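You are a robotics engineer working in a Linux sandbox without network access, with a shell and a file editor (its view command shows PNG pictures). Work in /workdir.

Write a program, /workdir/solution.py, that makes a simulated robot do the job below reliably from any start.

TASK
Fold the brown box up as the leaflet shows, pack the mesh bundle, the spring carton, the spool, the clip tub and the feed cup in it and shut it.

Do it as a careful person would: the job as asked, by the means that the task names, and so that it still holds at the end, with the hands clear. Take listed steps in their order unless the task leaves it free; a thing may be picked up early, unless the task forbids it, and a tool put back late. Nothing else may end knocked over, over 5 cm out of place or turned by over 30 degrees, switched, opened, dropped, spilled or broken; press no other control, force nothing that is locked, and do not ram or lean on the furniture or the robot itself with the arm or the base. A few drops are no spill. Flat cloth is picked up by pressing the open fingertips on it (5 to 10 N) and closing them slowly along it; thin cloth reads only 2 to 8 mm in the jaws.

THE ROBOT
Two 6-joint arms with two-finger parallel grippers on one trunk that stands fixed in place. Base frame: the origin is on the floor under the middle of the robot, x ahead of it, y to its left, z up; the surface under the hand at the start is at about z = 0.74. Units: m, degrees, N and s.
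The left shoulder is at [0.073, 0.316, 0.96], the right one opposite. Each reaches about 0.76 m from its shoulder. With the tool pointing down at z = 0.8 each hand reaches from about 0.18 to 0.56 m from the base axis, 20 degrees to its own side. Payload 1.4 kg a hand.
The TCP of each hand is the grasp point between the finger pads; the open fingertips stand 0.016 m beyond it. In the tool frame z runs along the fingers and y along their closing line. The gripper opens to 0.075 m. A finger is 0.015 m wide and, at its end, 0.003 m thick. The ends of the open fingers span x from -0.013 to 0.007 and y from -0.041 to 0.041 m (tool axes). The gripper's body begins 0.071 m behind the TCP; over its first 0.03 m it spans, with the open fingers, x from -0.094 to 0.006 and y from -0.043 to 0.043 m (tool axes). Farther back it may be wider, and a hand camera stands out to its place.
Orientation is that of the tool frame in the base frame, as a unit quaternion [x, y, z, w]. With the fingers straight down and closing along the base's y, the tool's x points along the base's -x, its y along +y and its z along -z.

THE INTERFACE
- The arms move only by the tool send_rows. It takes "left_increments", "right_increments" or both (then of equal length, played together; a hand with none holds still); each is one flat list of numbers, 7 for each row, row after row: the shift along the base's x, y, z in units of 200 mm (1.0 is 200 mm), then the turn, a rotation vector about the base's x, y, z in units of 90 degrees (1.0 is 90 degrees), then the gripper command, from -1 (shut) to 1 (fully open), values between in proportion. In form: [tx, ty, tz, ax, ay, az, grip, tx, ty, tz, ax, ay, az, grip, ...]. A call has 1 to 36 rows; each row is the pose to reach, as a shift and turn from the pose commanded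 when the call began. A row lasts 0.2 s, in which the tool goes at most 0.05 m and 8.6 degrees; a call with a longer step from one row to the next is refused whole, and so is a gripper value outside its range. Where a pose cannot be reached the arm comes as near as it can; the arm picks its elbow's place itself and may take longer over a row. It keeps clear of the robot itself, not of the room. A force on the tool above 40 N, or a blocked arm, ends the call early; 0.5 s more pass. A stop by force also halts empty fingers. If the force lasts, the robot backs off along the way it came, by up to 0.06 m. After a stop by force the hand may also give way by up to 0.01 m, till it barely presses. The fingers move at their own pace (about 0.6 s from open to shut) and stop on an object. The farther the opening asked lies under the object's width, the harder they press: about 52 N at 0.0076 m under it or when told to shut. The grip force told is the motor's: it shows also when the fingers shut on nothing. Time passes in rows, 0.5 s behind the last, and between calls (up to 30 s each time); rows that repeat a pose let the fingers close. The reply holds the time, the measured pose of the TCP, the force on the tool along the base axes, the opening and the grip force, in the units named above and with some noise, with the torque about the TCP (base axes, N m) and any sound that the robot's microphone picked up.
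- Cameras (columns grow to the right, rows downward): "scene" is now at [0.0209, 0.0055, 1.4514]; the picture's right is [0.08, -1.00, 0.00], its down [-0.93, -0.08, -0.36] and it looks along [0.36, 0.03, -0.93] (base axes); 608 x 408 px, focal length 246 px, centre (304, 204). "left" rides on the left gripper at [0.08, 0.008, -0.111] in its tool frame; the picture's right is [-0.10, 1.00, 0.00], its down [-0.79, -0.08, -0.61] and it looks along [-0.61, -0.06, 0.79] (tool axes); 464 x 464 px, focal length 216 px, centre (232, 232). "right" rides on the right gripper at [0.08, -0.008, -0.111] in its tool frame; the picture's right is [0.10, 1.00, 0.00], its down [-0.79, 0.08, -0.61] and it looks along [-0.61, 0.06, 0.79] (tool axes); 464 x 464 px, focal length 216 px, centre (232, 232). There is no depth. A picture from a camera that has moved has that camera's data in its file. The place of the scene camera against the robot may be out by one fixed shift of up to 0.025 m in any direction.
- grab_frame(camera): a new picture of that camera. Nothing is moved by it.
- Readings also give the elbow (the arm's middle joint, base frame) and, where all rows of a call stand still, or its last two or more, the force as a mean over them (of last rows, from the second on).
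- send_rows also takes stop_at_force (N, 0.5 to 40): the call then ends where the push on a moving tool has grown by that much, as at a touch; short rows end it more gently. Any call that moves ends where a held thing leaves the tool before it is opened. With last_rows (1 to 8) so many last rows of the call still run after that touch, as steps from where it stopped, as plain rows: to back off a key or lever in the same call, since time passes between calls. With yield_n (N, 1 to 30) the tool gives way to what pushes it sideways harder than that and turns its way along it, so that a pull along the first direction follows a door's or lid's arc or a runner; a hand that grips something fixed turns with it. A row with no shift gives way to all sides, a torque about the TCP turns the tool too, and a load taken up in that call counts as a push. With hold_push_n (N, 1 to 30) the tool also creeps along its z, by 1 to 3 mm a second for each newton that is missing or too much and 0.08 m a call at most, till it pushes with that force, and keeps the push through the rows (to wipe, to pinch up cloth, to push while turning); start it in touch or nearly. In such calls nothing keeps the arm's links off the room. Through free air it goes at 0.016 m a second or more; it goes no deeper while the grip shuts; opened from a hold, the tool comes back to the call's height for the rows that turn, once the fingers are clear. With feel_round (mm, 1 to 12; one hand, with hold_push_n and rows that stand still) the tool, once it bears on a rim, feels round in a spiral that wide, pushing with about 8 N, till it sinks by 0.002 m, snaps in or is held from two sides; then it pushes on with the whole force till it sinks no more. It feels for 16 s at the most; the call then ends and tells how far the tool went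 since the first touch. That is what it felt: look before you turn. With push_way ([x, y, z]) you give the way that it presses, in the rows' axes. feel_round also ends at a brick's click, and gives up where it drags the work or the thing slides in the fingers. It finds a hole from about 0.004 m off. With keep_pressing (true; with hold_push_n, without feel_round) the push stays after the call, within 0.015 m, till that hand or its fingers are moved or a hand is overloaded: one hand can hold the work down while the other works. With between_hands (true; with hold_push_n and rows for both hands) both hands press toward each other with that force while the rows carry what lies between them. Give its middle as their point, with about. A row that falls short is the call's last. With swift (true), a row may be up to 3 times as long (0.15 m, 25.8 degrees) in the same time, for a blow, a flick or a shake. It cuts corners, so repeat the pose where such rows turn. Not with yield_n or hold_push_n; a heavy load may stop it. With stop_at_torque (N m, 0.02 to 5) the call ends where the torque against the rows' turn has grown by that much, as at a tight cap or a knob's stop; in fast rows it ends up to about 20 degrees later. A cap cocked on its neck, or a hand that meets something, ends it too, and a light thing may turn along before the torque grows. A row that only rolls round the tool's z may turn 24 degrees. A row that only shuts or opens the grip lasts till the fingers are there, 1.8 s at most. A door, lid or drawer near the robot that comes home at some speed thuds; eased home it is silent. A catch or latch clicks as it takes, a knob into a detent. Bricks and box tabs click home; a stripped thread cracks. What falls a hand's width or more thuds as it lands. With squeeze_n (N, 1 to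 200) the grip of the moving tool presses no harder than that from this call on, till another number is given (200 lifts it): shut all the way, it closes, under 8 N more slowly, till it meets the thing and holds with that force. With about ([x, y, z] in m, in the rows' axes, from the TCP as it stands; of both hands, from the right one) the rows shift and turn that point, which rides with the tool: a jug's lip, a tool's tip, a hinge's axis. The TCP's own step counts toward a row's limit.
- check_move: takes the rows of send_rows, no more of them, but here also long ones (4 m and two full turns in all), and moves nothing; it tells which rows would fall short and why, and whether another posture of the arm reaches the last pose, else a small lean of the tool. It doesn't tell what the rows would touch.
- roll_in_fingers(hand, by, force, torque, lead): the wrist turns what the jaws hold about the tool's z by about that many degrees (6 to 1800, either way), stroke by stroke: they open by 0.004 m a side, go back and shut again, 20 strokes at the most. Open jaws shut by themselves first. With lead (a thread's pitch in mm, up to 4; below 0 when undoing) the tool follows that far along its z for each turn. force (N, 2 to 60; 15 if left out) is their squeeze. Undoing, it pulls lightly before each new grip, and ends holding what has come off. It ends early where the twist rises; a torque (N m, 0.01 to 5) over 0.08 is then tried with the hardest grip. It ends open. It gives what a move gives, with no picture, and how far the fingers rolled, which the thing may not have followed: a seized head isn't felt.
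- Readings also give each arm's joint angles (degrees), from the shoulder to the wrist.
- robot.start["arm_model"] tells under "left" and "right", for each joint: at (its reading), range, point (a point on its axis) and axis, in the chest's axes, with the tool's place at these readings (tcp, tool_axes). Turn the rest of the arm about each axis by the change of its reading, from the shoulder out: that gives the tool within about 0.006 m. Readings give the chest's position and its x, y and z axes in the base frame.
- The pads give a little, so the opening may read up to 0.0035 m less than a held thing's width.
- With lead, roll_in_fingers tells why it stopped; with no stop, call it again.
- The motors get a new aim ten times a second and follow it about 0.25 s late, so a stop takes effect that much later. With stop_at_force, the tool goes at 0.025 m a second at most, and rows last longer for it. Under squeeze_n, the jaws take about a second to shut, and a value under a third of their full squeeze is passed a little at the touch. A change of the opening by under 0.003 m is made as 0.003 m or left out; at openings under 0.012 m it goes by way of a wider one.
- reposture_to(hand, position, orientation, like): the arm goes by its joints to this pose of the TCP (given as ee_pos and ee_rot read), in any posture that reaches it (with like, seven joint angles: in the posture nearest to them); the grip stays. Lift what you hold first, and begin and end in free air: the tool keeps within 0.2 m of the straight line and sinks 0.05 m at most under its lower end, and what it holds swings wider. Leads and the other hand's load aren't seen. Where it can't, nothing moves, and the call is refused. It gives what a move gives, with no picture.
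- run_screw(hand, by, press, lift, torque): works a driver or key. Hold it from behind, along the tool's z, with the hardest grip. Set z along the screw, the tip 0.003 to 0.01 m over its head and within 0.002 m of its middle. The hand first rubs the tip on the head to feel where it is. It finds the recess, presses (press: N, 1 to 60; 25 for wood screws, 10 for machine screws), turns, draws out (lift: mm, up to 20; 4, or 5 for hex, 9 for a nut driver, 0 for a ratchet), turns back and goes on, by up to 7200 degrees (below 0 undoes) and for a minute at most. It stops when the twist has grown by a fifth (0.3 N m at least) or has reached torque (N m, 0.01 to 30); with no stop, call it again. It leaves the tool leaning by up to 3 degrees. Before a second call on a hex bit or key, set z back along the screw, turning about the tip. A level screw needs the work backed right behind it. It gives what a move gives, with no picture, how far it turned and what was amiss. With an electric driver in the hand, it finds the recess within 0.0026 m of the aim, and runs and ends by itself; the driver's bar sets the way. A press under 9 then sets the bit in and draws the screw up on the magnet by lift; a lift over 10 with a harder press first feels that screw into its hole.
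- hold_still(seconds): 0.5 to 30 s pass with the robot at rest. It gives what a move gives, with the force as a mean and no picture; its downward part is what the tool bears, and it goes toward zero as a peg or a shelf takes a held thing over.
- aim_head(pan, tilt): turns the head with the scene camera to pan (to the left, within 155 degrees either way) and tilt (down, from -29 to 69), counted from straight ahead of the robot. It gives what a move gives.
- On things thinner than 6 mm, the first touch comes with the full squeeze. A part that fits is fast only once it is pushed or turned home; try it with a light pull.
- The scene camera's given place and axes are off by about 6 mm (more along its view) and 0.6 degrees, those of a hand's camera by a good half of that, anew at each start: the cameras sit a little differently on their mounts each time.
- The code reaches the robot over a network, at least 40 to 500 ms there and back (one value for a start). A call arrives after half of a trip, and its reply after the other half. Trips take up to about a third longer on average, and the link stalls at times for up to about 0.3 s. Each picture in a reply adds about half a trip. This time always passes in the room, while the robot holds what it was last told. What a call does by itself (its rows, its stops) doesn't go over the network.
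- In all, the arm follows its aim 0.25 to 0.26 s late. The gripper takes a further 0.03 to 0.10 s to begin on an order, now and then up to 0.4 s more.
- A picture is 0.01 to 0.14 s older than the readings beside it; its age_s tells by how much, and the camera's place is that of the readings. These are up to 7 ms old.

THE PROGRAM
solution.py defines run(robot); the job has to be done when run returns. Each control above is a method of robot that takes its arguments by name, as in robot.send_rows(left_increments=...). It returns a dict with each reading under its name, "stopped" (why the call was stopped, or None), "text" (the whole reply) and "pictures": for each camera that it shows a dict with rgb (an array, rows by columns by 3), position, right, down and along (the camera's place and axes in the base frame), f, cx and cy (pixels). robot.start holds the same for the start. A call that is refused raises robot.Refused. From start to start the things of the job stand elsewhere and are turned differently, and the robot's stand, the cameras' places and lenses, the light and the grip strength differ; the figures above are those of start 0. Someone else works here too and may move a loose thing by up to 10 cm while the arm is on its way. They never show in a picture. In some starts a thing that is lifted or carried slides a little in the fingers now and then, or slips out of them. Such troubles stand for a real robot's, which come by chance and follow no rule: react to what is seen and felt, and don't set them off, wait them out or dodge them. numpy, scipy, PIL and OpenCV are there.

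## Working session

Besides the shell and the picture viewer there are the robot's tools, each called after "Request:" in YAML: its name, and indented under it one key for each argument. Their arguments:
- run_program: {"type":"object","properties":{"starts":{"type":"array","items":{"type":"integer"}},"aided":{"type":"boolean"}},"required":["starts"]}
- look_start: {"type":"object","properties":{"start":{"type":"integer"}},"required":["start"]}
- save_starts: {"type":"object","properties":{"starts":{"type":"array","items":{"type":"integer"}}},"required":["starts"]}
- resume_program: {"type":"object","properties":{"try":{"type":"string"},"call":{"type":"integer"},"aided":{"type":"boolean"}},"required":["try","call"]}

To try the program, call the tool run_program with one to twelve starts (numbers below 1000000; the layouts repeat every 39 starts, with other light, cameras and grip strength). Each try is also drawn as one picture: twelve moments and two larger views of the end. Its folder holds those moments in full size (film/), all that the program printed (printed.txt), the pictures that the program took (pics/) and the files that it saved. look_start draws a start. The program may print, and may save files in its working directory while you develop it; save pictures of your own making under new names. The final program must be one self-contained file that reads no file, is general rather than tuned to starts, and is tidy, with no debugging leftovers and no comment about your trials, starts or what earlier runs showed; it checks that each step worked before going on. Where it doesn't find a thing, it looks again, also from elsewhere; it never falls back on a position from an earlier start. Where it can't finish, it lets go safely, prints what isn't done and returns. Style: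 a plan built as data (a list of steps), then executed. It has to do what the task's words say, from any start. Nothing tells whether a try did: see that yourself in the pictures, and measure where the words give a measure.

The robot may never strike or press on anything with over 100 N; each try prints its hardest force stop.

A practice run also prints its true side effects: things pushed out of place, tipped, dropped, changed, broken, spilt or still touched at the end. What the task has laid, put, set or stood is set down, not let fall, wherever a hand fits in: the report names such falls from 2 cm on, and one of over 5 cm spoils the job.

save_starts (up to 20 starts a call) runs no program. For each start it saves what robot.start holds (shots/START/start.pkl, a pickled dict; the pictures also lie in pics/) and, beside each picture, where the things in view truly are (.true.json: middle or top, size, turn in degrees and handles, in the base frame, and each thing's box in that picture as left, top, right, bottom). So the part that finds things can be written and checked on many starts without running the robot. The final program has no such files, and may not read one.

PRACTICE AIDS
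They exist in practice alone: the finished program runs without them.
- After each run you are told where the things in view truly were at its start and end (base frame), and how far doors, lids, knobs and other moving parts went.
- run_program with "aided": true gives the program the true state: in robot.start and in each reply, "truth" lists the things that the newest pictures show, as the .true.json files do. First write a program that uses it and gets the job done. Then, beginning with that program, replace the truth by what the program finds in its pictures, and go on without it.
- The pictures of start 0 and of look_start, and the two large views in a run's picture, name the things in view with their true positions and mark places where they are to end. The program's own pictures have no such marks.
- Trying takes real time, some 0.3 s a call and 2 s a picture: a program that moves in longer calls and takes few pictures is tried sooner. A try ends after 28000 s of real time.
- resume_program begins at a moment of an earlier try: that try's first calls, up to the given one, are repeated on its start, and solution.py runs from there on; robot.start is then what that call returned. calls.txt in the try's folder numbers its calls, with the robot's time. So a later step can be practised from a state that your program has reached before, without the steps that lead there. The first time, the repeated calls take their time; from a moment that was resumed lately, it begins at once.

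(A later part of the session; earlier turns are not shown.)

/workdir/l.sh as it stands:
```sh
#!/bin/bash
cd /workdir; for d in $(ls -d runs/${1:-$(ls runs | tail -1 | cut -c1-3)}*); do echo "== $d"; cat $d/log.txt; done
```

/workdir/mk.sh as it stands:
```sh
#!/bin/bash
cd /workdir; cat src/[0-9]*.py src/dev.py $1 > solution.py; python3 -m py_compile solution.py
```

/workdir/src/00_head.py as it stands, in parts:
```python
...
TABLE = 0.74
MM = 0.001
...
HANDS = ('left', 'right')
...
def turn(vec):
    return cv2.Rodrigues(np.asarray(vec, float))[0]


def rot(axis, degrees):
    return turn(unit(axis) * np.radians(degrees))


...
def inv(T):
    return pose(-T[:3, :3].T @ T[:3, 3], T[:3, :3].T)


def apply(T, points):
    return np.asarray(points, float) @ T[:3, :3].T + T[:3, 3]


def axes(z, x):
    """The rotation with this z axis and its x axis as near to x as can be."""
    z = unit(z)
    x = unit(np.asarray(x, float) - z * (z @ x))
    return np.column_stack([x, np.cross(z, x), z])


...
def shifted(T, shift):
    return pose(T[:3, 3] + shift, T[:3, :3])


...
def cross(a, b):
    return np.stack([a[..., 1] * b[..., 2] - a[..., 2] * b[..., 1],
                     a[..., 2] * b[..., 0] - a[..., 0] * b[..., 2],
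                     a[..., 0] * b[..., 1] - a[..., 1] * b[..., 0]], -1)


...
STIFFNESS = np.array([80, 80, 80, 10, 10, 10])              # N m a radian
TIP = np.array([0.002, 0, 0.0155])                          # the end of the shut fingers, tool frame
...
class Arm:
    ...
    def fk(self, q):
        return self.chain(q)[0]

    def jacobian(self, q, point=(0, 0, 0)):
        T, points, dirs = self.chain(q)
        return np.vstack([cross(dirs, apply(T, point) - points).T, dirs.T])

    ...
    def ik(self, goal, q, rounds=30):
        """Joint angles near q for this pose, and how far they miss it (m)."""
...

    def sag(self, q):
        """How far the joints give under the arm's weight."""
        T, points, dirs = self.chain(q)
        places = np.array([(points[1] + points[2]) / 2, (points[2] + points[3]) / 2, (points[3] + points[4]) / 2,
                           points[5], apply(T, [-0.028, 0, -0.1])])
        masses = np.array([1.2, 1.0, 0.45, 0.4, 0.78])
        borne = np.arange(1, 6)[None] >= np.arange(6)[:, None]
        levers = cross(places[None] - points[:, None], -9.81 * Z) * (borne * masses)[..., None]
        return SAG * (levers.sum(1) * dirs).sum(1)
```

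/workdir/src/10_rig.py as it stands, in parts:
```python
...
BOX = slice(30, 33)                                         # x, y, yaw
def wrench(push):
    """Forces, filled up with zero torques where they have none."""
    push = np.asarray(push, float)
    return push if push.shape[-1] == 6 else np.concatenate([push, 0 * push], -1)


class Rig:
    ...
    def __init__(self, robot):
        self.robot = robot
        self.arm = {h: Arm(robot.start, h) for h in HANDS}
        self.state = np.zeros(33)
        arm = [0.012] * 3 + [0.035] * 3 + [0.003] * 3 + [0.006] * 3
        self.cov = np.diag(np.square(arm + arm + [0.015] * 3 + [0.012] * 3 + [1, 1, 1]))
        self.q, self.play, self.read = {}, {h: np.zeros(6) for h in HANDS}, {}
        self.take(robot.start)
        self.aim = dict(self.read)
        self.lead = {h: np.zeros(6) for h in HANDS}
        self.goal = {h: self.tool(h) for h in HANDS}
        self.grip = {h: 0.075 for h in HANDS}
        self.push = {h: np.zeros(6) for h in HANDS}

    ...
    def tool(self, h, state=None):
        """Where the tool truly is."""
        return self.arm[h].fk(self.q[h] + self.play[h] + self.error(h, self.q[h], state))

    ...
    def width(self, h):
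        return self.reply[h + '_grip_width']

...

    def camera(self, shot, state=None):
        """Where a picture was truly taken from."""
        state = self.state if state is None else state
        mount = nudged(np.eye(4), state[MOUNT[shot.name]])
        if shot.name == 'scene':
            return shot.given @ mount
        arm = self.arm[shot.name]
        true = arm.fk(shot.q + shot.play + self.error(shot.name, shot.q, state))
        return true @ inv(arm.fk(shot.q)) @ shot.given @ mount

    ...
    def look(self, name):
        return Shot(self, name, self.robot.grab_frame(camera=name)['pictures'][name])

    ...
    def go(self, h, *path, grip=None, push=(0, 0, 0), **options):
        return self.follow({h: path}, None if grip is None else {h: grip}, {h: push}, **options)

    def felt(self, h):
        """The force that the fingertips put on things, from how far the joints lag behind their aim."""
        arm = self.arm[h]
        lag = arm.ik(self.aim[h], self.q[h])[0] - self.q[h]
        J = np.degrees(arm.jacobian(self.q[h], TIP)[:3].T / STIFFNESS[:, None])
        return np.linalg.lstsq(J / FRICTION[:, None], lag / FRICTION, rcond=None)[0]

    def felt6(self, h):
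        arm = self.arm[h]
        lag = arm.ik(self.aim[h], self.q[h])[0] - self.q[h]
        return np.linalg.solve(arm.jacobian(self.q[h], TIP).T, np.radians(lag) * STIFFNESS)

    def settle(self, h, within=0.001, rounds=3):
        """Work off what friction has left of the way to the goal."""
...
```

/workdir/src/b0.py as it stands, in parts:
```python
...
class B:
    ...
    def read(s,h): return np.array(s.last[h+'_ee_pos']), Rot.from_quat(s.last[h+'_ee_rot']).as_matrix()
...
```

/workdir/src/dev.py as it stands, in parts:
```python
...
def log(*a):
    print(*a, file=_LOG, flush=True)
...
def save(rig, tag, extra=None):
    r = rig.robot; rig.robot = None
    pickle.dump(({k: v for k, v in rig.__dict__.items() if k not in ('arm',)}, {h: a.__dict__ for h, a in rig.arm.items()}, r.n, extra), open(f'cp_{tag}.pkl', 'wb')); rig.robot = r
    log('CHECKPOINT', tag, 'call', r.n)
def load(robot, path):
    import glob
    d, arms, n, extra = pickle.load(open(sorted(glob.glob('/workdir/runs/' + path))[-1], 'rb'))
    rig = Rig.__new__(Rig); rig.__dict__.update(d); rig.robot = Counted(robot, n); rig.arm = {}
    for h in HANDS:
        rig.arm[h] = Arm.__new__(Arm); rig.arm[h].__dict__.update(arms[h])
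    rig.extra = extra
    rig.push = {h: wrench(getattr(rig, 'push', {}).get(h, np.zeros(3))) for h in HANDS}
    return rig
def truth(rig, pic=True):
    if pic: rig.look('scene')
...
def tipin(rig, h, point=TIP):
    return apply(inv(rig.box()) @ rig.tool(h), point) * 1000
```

View /workdir/pics/m.png

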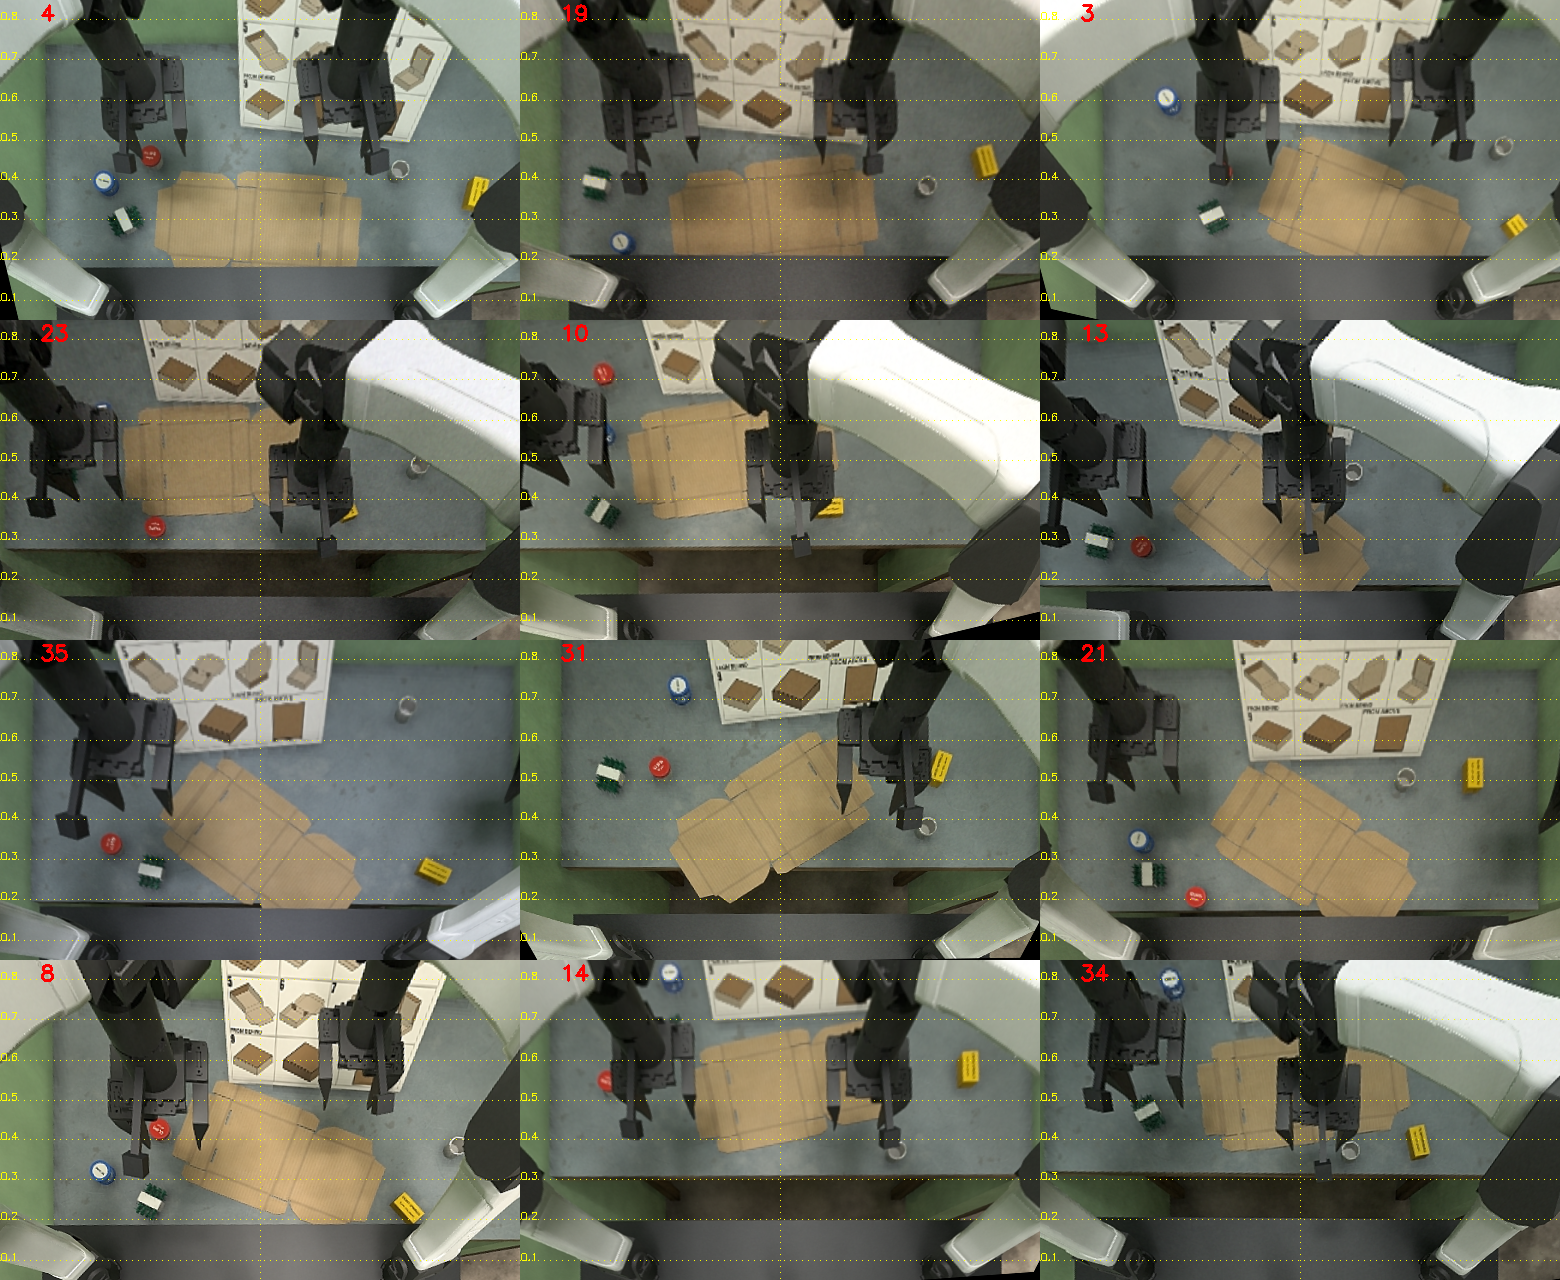

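```bash
cd /workdir; cat > src/05_box.py <<'EOF'


# ---------------------------------------------------------------- the box

CARD = 0.003


class Panel:
    """A piece of the blank. Millimetres on the flat blank: x to its right, y toward the lid."""

    def __init__(self, parent, crease, out, corners):
        self.parent = parent
        self.crease, self.out = np.r_[np.multiply(crease, MM), CARD / 2], np.r_[out, 0.0]
        self.axis = np.cross(self.out, Z)
        self.corners = np.array(corners) * MM
        self.length = ((self.corners - self.crease[:2]) @ self.out[:2]).max()


def both_ways(half):
    return half + [(-x, y) for x, y in half[::-1]]


PANELS = {
    'base': Panel(None, (0, 0), (1, 0), both_ways([(91.5, -86.7), (91.5, 86.7)])),
    'front wall': Panel('base', (0, -86.7), (0, -1), both_ways([(92, -129.6), (92, -86.7)])),
    'wall top': Panel('front wall', (0, -129.6), (0, -1), both_ways([(89, -136.2), (89, -129.6)])),
    'inner wall': Panel('wall top', (0, -136.2), (0, -1), both_ways([(86.2, -176.6), (89, -136.2)])),
    'back wall': Panel('base', (0, 86.7), (0, 1), both_ways([(92, 86.7), (92, 129.7)])),
    'lid': Panel('back wall', (0, 129.7), (0, 1), both_ways([(87, 129.7), (87, 286.3), (82, 292.7)])),
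    'lid flap': Panel('lid', (0, 292.7), (0, 1), both_ways([(82, 292.7), (70.5, 327.4)]))}
for end, sign in (('right', 1), ('left', -1)):
    for name, parent, crease, out, corners in (
            ('side', 'base', (91.5, 0), (1, 0), [(91.5, -83.4), (134.7, -83.4), (134.7, 83.4), (91.5, 83.4)]),
            ('front ear', end + ' side', (114, -83.4), (0, -1),
             [(94.7, -138.2), (122.8, -138.2), (133, -118.1), (133, -83.4), (94.7, -83.4)]),
            ('back ear', end + ' side', (114, 83.4), (0, 1),
             [(94.7, 83.4), (133, 83.4), (133, 114.4), (122.8, 134.6), (94.7, 134.6)]),
            ('lid wing', 'lid', (87, 215), (1, 0),
             [(87, 136), (98, 139.9), (107.8, 150), (114.9, 160.9), (122, 175), (122, 272.7), (87, 286.3)])):
        PANELS[end + ' ' + name] = Panel(parent, np.multiply(crease, (sign, 1)), np.multiply(out, (sign, 1)),
                                         [(sign * x, y) for x, y in corners[::sign]])
HINGE = {name: 32 + k for k, name in enumerate(PANELS) if k}     # where the estimate keeps each fold's angle


def panel_frames(state):
    """For each panel, the motion that takes it from the flat blank to where it is."""
    x, y, yaw = state[BOX]
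    frames = {'base': pose([x, y, TABLE], turn(yaw * Z))}
    for name, index in HINGE.items():
        panel = PANELS[name]
        R = turn(panel.axis * state[index])
        frames[name] = frames[panel.parent] @ pose(panel.crease - R @ panel.crease, R)
    return frames


def rest_after(folded):
    """The angle that a crease springs back to from this fold."""
    return max(0, 0.615 * (folded - 13))


def fold_for(rest):
    return rest / 0.615 + 13
EOF
python3 - <<'EOF'
s=open('src/10_rig.py').read()
s=s.replace("self.state = np.zeros(33)","self.state = np.zeros(33 + len(HINGE))")
s=s.replace("+ [0.012] * 3 + [1, 1, 1]))","+ [0.012] * 3 + [1, 1, 1] + [0.001] * len(HINGE)))")
s=s.replace('''    def camera(self''','''    def angle(self, name):
        return np.degrees(self.state[HINGE[name]])

    def camera(self''')
s=s.replace('''    def felt(self, h):''','''    def travel(self, h, T, height=0.1, grip=None):
        """Go up to this height over the table, across, and down to T."""
        def raised(T):
            return shifted(T, max(0, TABLE + height - T[2, 3]) * Z)
        arm = self.arm[h]
        first, last = arm.ik(raised(self.goal[h]), self.q[h])[0], arm.solve(raised(T))[0]
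        across = [raised(arm.fk(q)) for q in np.linspace(first, last, 2 + int(abs(last - first).max() / 5.5))]
        return self.go(h, *across, T, grip=grip, step=0.04)

    def force_along(self, h, path, grips, most=14):
        """Follow a path against a resistance, pushing harder wherever the hand falls behind."""
        for T, grip in zip(path, np.broadcast_to(grips, len(path))):
            stopped = self.go(h, T, grip=grip, push=self.push[h], step=0.012)
            if stopped:
                return stopped
            J = self.arm[h].jacobian(self.q[h], TIP)[:3]
            miss = apply(self.goal[h], TIP) - apply(self.tool(h), TIP)
            force = self.push[h][:3] + 0.8 * np.linalg.solve(J / STIFFNESS @ J.T, miss)
            self.push[h] = wrench(force * min(1, most / np.linalg.norm(force)))
        return None

    def felt(self, h):''')
import re
s=re.sub(r"    def felt6.*?\n\n","",s,flags=re.S,count=1)
open('src/10_rig.py','w').write(s)
s=open('src/00_head.py').read()
s=s.replace('''    def sag(self''','''    def solve(self, goal, q=None):
        """Joint angles for a pose, and the degrees left to the nearest limit (below 0: out of reach)."""
        if q is None:
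            way = apply(goal, [-0.044, 0, -0.13]) - self.points[0]
            bearing = np.degrees(np.arctan2(way[1], way[0]))
            roll = (np.degrees(np.arctan2(goal[1, 0], goal[0, 0])) - bearing) % 360 - 180
            q = np.clip([-bearing, 45, 95, 35, 90, roll], self.low, self.high)
        q, miss = self.ik(goal, q)
        return q, -1000 * miss if miss > 0.0005 else min((q - self.low).min(), (self.high - q).min())

    def room(self, path):
        """The least room to the joint limits along a path."""
        q, least = None, 90
        for T in path:
            q, room = self.solve(T, q)
            least = min(least, room)
        return least

    def sag(self''')
open('src/00_head.py','w').write(s)
s=open('src/dev.py').read()
s=s.replace("    rig.extra = extra\n","    rig.extra = extra\n    if len(rig.state) == 33:\n        n = len(HINGE); rig.state = np.r_[rig.state, np.zeros(n)]; c = np.eye(33 + n) * 1e-6; c[:33, :33] = rig.cov; rig.cov = c\n")
s+='''
def true_state(rig):
    T = {t['name'].replace('brown box ', ''): t for t in rig.robot.truth}
    a, b = [], []
    for k in ('front wall', 'back wall', 'left side', 'right side'):
        if k in T: a.append(PANELS[k].crease[:2]); b.append(T[k]['pivot'][:2])
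    P = None
    if 'brown box' in T:
        a.append([0, 0]); b.append(T['brown box']['centre'][:2]); a = np.array(a) @ [1, 1j]; b = np.array(b) @ [1, 1j]
        yaw = np.angle(((b - b.mean()) * np.conj(a - a.mean())).sum() + 0.01 * np.exp(1j * np.radians(T['brown box']['yaw'])))
        c = b.mean() - a.mean() * np.exp(1j * yaw); P = pose([c.real, c.imag, TABLE], turn(yaw * Z))
    return P, {k: t['now'] for k, t in T.items() if 'now' in t}
def aided_observe(rig):
    rig.look('scene'); P, ang = true_state(rig)
    if P is not None:
        if not hasattr(rig, 'gauge'): rig.gauge = rig.box() @ inv(P)
        P = rig.gauge @ P; rig.state[BOX] = P[0, 3], P[1, 3], np.arctan2(P[1, 0], P[0, 0])
    for k, v in ang.items(): rig.state[HINGE[k]] = np.radians(v)
def brief(rig):
    P, ang = true_state(rig)
    return ('' if P is None else f'box {P[0,3]*1000:.0f} {P[1,3]*1000:.0f} {np.degrees(np.arctan2(P[1,0],P[0,0])):.1f} ') + ' '.join(f"{''.join(w[0] for w in k.split()).upper()}={v:.0f}" for k, v in sorted(ang.items()) if abs(v) > 1.5)
def trace(rig, h, tag=''):
    g = rig.width(h); log(' ', tag, h[0], 'tip', tipin(rig, h), 'g', round(g * 1000, 1), rig.reply[h + '_grasp_force'], 'F', rig.box()[:3, :3].T @ rig.felt(h), brief(rig))
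'''
open('src/dev.py','w').write(s)
EOF
cat > src/40_fold.py <<'EOF'


# ---------------------------------------------------------------- folding

class Straddle:
    """One hand astride a crease that lies on the table: its inner finger holds the blank down
    while its outer finger works the panel."""

    def __init__(self, rig, name, length):
        self.rig, self.length = rig, length
        panel, box = PANELS[name], rig.box()
        self.crease = apply(box, panel.crease * [1, 1, 0])
        self.out, self.axis = box[:3, :3] @ panel.out, box[:3, :3] @ panel.axis
        choices = []
        for self.hand in HANDS:
            for self.way in (1, -1):
                room = rig.arm[self.hand].room([self.pose(0.01, lean, 0.05) for lean in (0, 25, 48)])
                choices.append((room, self.hand, self.way))
        self.room, self.hand, self.way = max(choices)

    def pose(self, inside, lean, opening, height=0.002):
        """The inner fingertip this far inside the crease, and the hand leaning inward."""
        R = rot(self.axis, lean) @ axes(-Z, self.way * self.axis)
        return pose(self.crease - inside * self.out + height * Z + opening / 2 * rot(self.axis, lean) @ self.out - R @ TIP, R)

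    def press(self, lean, opening, force, moment=0.0):
        lever = -opening / 2 * rot(self.axis, lean) @ self.out
        return np.r_[-force * Z, np.cross(lever, -force * Z) + moment * self.axis]

    def land(self, inside, lean, opening, force):
        rig, h = self.rig, self.hand
        rig.travel(h, self.pose(inside, lean, opening, 0.009), 0.085, opening)
        rig.settle(h)
        rig.go(h, self.pose(inside, lean, opening), step=0.004)
        rig.go(h, self.pose(inside, lean, opening), push=self.press(lean, opening, force))
        trace(rig, h, 'land')

    def leave(self, inside, lean, opening):
        rig, h = self.rig, self.hand
        rig.go(h, self.pose(inside, lean, opening, 0.008), grip=opening, rest=3, squeeze_n=200)
        rig.go(h, self.pose(inside, lean, opening, 0.02), self.pose(inside, 0, opening, 0.075))
        trace(rig, h, 'leave')


def lift_panel(rig, name, length, angle):
    """Pinch the panel's edge against the inner finger and roll the hand to break the crease."""
    grip = Straddle(rig, name, length)
    h, inside = grip.hand, 0.008
    span = length * np.cos(np.radians(angle)) + inside
    grip.land(inside + 0.002, -3, span + 0.009, 19)
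    rig.go(h, grip.pose(inside, -3, span), push=grip.press(0, span, 21), grip=0, squeeze_n=10, rest=6)
    trace(rig, h, 'close')
    for lean in (8, 20, 33, 46):
        span = rig.width(h)
        if span < 0.6 * length * np.cos(np.radians(angle)):
            break
        rig.go(h, grip.pose(0.005, lean, span), push=grip.press(lean, span, 21, 0.15), step=0.012, rest=2, squeeze_n=14)
        trace(rig, h, lean)
    grip.leave(0.005, lean, length + 0.018)


def press_over(rig, name, length, angle, target):
    """Fold a raised panel on over the blank by closing the jaws on it as the hand leans."""
    grip = Straddle(rig, name, length)
    h, inside = grip.hand, min(0.75 * length, 0.068 - length * np.cos(np.radians(angle)))

    def edge(fold, radius):
        t = np.radians(fold)
        return np.array([inside + radius * np.cos(t) + CARD / 2 * np.sin(t), radius * np.sin(t) - CARD / 2 * (1 + np.cos(t))])
    grip.land(inside, 0, edge(angle, length)[0] + 0.007, 19)
    end = edge(target, 0.62 * length)
    last, above = np.degrees(np.arctan2(end[1], end[0])), edge(angle, length)[1]
    for fold in np.linspace(angle, target, 8)[1:]:
        chord = edge(fold, length)
        lean = min(last, np.degrees(np.arctan2(chord[1], chord[0]) - np.arcsin(above / np.linalg.norm(chord))))
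        t, a = np.radians(fold), np.radians(lean)
        opening = chord @ [np.cos(a), np.sin(a)] if fold - lean < 90 else edge(fold, 0) @ [np.sin(t), -np.cos(t)] / np.sin(t - a)
        rig.go(h, grip.pose(inside, lean, opening), push=grip.press(lean, opening, 21, 0.12), grip=opening - 0.002,
               step=0.012, rest=2, squeeze_n=25)
        trace(rig, h, (round(fold), round(lean), round(opening * 1000)))
    grip.leave(inside, lean, 0.06)
EOF
cat > e.py <<'EOF'
def run(robot):
    rig = load(robot,'006*/cp_cal.pkl'); aided_observe(rig)
    for name in ('right side','left side'):
        L=PANELS[name].length; g=Straddle(rig,name,L); log(name,g.hand,g.way,g.room)
        for k in range(4):
            if rig.angle(name)>30: break
            lift_panel(rig,name,L,rig.angle(name)); aided_observe(rig)
        else: return
        save(rig,name[0]+'lift')
        press_over(rig,name,L,rig.angle(name),157); rig.look(g.hand); aided_observe(rig)
        if rig.angle(name)<70: return
    save(rig,'sides')
EOF
./mk.sh e.py
```

```text
(no output)
```

Request:
resume_program:
  try: "006_start25"
  call: 26
  aided: true

```text
start 25: the program crashed; ended at 122 s after 51 calls; force stops 2, the hardest at 49 N; side effects: spares right side is still touched; picture: runs/022_start25/film.png
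truly, at the start (base frame, m): brown box middle [0.378, 0.141, 0.741], turned -178.0 degrees; mesh bundle middle [0.301, 0.398, 0.75], turned -98.0 degrees; brown box inside top [0.379, 0.139, 0.743], turned -178.0 degrees; spring carton middle [0.365, -0.343, 0.753], turned -99.0 degrees; spool middle [0.402, 0.428, 0.752], turned 62.0 degrees; clip tub middle [0.54, 0.387, 0.754], turned -44.0 degrees; feed cup middle [0.518, -0.258, 0.755], turned 28.0 degrees; brown box wall top middle [0.375, 0.274, 0.741], turned to -0.0 degrees (shut 90.0, open 0.0); brown box inner wall middle [0.374, 0.299, 0.741], turned to 0.0 degrees (shut 90.0, open 0.0); brown box front wall middle [0.376, 0.249, 0.741], turned to -0.0 degrees (shut 90.0, open 0.0); brown box right front ear middle [0.263, 0.248, 0.741], turned to -0.0 degrees (shut 90.0, open 0.0); brown box right side middle [0.265, 0.138, 0.741], turned to 0.0 degrees (shut 90.0, open 0.0); brown box left front ear middle [0.488, 0.254, 0.741], turned to -0.0 degrees (shut 90.0, open 0.0); brown box left side middle [0.492, 0.144, 0.741], turned to 0.0 degrees (shut 90.0, open 0.0); brown box lid flap middle [0.387, -0.169, 0.741], turned to 0.0 degrees (shut 90.0, open 0.0); brown box back wall middle [0.381, 0.033, 0.741], turned to -0.0 degrees (shut 90.0, open 0.0)
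truly, at the end (base frame, m): brown box middle [0.37, 0.141, 0.741], turned -175.0 degrees; mesh bundle middle [0.301, 0.398, 0.75], turned -98.0 degrees; brown box inside top [0.37, 0.14, 0.743], turned -175.0 degrees; spring carton middle [0.365, -0.343, 0.753], turned -99.0 degrees; spool middle [0.402, 0.428, 0.752], turned 62.0 degrees; clip tub middle [0.54, 0.387, 0.754], turned -44.0 degrees; feed cup middle [0.518, -0.258, 0.755], turned 28.0 degrees; brown box right side middle [0.292, 0.135, 0.759], turned to 126.6 degrees (shut 90.0, open 0.0); brown box right back ear middle [0.3, 0.027, 0.759], turned to -0.6 degrees (shut 90.0, open 0.0); brown box right front ear middle [0.282, 0.245, 0.759], turned to -0.7 degrees (shut 90.0, open 0.0); brown box back wall middle [0.379, 0.033, 0.741], turned to 0.0 degrees (shut 90.0, open 0.0); brown box front wall middle [0.361, 0.249, 0.742], turned to 0.2 degrees (shut 90.0, open 0.0); brown box wall top middle [0.359, 0.274, 0.742], turned to -0.0 degrees (shut 90.0, open 0.0); brown box inner wall middle [0.357, 0.298, 0.742], turned to -0.0 degrees (shut 90.0, open 0.0); brown box left side middle [0.483, 0.151, 0.742], turned to 0.2 degrees (shut 90.0, open 0.0); brown box right lid wing middle [0.285, -0.081, 0.742], turned to 0.1 degrees (shut 90.0, open 0.0)
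truly, parts that move: brown box wall top turns from 90 (shut) to 0 (open) degrees: -0 at the start, -0 to -0 on the way, -0 at the end; brown box inner wall turns from 90 (shut) to 0 (open) degrees: 0 at the start, 0 to 0 on the way, -0 at the end; brown box front wall turns from 90 (shut) to 0 (open) degrees: -0 at the start, -0 to 0.6 on the way, 0.2 at the end; brown box right front ear turns from 90 (shut) to 0 (open) degrees: -0 at the start, -0.7 to -0 on the way, -0.7 at the end; brown box right side turns from 90 (shut) to 0 (open) degrees: 0 at the start, 0 to 131.6 on the way, 126.6 at the end; brown box left front ear turns from 90 (shut) to 0 (open) degrees: -0 at the start, -0 to -0 on the way, -0 at the end; brown box left side turns from 90 (shut) to 0 (open) degrees: 0 at the start, 0 to 0.2 on the way, 0.2 at the end; brown box lid flap turns from 90 (shut) to 0 (open) degrees: 0 at the start, 0 to 0 on the way, 0 at the end
solution.py:604: RuntimeWarning: invalid value encountered in arcsin
  lean = min(last, np.degrees(np.arctan2(chord[1], chord[0]) - np.arcsin(above / np.linalg.norm(chord))))
Traceback (most recent call last):
  File "solution.py", line 703, in run
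    press_over(rig,name,L,rig.angle(name),157); rig.look(g.hand); aided_observe(rig)
    ~~~~~~~~~~^^^^^^^^^^^^^^^^^^^^^^^^^^^^^^^^
  File "solution.py", line 610, in press_over
    grip.leave(inside, lean, 0.06)
    ~~~~~~~~~~^^^^^^^^^^^^^^^^^^^^
  File "solution.py", line 569, in leave
    rig.go(h, self.pose(inside, lean, opening, 0.008), grip=opening, rest=3, squeeze_n=200)
    ~~~~~~^^^^^^^^^^^^^^^^^^^^^^^^^^^^^^^^^^^^^^^^^^^^^^^^^^^^^^^^^^^^^^^^^^^^^^^^^^^^^^^^^
  File "solution.py", line 370, in go
    return self.follow({h: path}, None if grip is None else {h: grip}, {h: push}, **options)
           ~~~~~~~~~~~^^^^^^^^^^^^^^^^^^^^^^^^^^^^^^^^^^^^^^^^^^^^^^^^^^^^^^^^^^^^^^^^^^^^^^
  File "solution.py", line 367, in follow
    return self.send(aims, widths, **options)
           ~~~~~~~~~^^^^^^^^^^^^^^^^^^^^^^^^^
  File "solution.py", line 331, in send
    reply = self.take(self.robot.send_rows(**rows, **options))
                      ~~~~~~~~~~~~~~~~~~~~^^^^^^^^^^^^^^^^^^^
  File "solution.py", line 624, in g
    r = f(**kw); s.truth = r.get('truth', getattr(s, 'truth', []))
Refused: row 2 steps farther than a row can; nothing moved
```

```bash
cd /workdir; ./l.sh
```

```text
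== runs/022_start25
right side left 1 2.168863430498405
  land l tip [114.2  -3.3   1.5] g 59.8 0.1 F [  2.   -0.8 -23.9] box 378 141 -178.4 
   ! 31 send_rows ['stopped in row 4 (left hand): the force on the tool passed its limit at 40 N (the readings are from after the stop); the commanded pose is now the measured one']
  close l tip [110.9  -4.6   3.2] g 51.8 0.1 F [0. 0. 0.] box 378 141 -178.5 
  8 l tip [104.8  -0.2   3.5] g 13.4 0.0 F [  4.3   0.5 -20.3] box 374 140 -178.4 
  leave l tip [118.8   1.7  72.9] g 60.8 0.0 F [-0.6 -0.1  3. ] box 373 140 -178.3 
  land l tip [111.9   4.8   1.6] g 60.5 0.0 F [  1.8  -0.9 -22.7] box 373 140 -178.3 
  close l tip [110.5   4.7   1.5] g 54.7 6.2 F [  1.7  -1.1 -24.4] box 372 139 -178.3 
  8 l tip [109.    4.7   5.8] g 54.1 12.6 F [  4.2  -0.4 -21.9] box 372 139 -178.3 RS=13
  20 l tip [106.8   5.1  10.7] g 51.8 8.2 F [  3.7  -0.2 -20.5] box 372 139 -178.3 RS=29
  33 l tip [107.2   5.4  12.2] g 37.8 0.1 F [  2.3  -0.4 -19.1] box 375 139 -178.8 RS=13
  46 l tip [94.1  6.8  0.7] g 0.6 0.0 F [  1.1  -0.6 -17.2] box 372 137 -178.3 RS=13
  leave l tip [119.6   1.9  73.3] g 60.8 0.1 F [-0.8 -0.3  2.4] box 372 138 -178.8 RS=13
  land l tip [110.4   4.2   1.5] g 57.6 0.0 F [  1.7  -1.2 -23.3] box 372 138 -178.8 RS=13
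  close l tip [109.6   3.8   1.4] g 51.5 10.5 F [  1.6  -1.2 -25. ] box 371 138 -178.8 RS=13
  8 l tip [108.2   3.6   5.9] g 50.6 12.2 F [  3.9  -0.4 -22.6] box 371 138 -178.8 RS=26
  20 l tip [110.3   4.4   9.7] g 39.4 6.0 F [  3.1  -0.4 -20.1] box 372 138 -178.7 RS=37
  33 l tip [106.3   4.6  12.5] g 38.7 13.1 F [  1.4  -0.4 -19. ] box 372 138 -178.7 RS=51
  46 l tip [102.4   4.1  14.2] g 38.4 10.0 F [  0.2  -0.2 -18. ] box 372 138 -178.7 RS=64
  leave l tip [119.3   1.9  72.8] g 61.4 0.1 F [-0.7 -0.2  3.1] box 372 138 -178.7 RS=30
CHECKPOINT rlift call 63
  land l tip [97.3  4.8  2.8] g 74.9 0.0 F [  3.2  -0.6 -22.1] box 372 138 -178.7 RS=30
  (48, 10, 65) l tip [92.9  5.4  8. ] g 63.0 2.3 F [  4.   -0.7 -22.9] box 372 138 -178.7 RS=50
  (66, 19, 59) l tip [90.5  6.  11.8] g 56.6 0.2 F [  3.2  -0.6 -20.3] box 373 137 -178.7 RS=63
  (84, 29, 52) l tip [86.6  6.7 13.5] g 48.6 0.0 F [  2.1  -0.7 -19.4] box 374 137 -178.8 RS=78
  (103, 37, 43) l tip [84.2  6.6 13.5] g 40.0 0.2 F [  0.6  -0.8 -18.6] box 375 137 -178.8 RS=90
  (121, 45, 33) l tip [80.6  6.4 10.8] g 30.4 0.1 F [ -1.   -0.8 -17.9] box 375 137 -178.8 RS=108
   ! 75 send_rows ['stopped in row 3 (left hand): the force on the tool passed its limit at 49 N (the readings are from after the stop); the commanded pose is now the measured one']
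  (139, 50, 21) l tip [75.6 11.9 -1.7] g 19.2 2.3 F [-0.  0.  0.] box 373 140 -177.8 RS=116
   ! 76 send_rows ['left hand out of reach, approached as far as the arm can: row 1 (row 1: joint 4 at its end (1 is at the shoulder); short by 0.039 m and 7.0 degrees)']
  (157, 58, 12) l tip [75.8 11.4 -2.1] g 7.7 1.9 F [-0.  0.  0.] box 369 141 -175.3 RS=132
```

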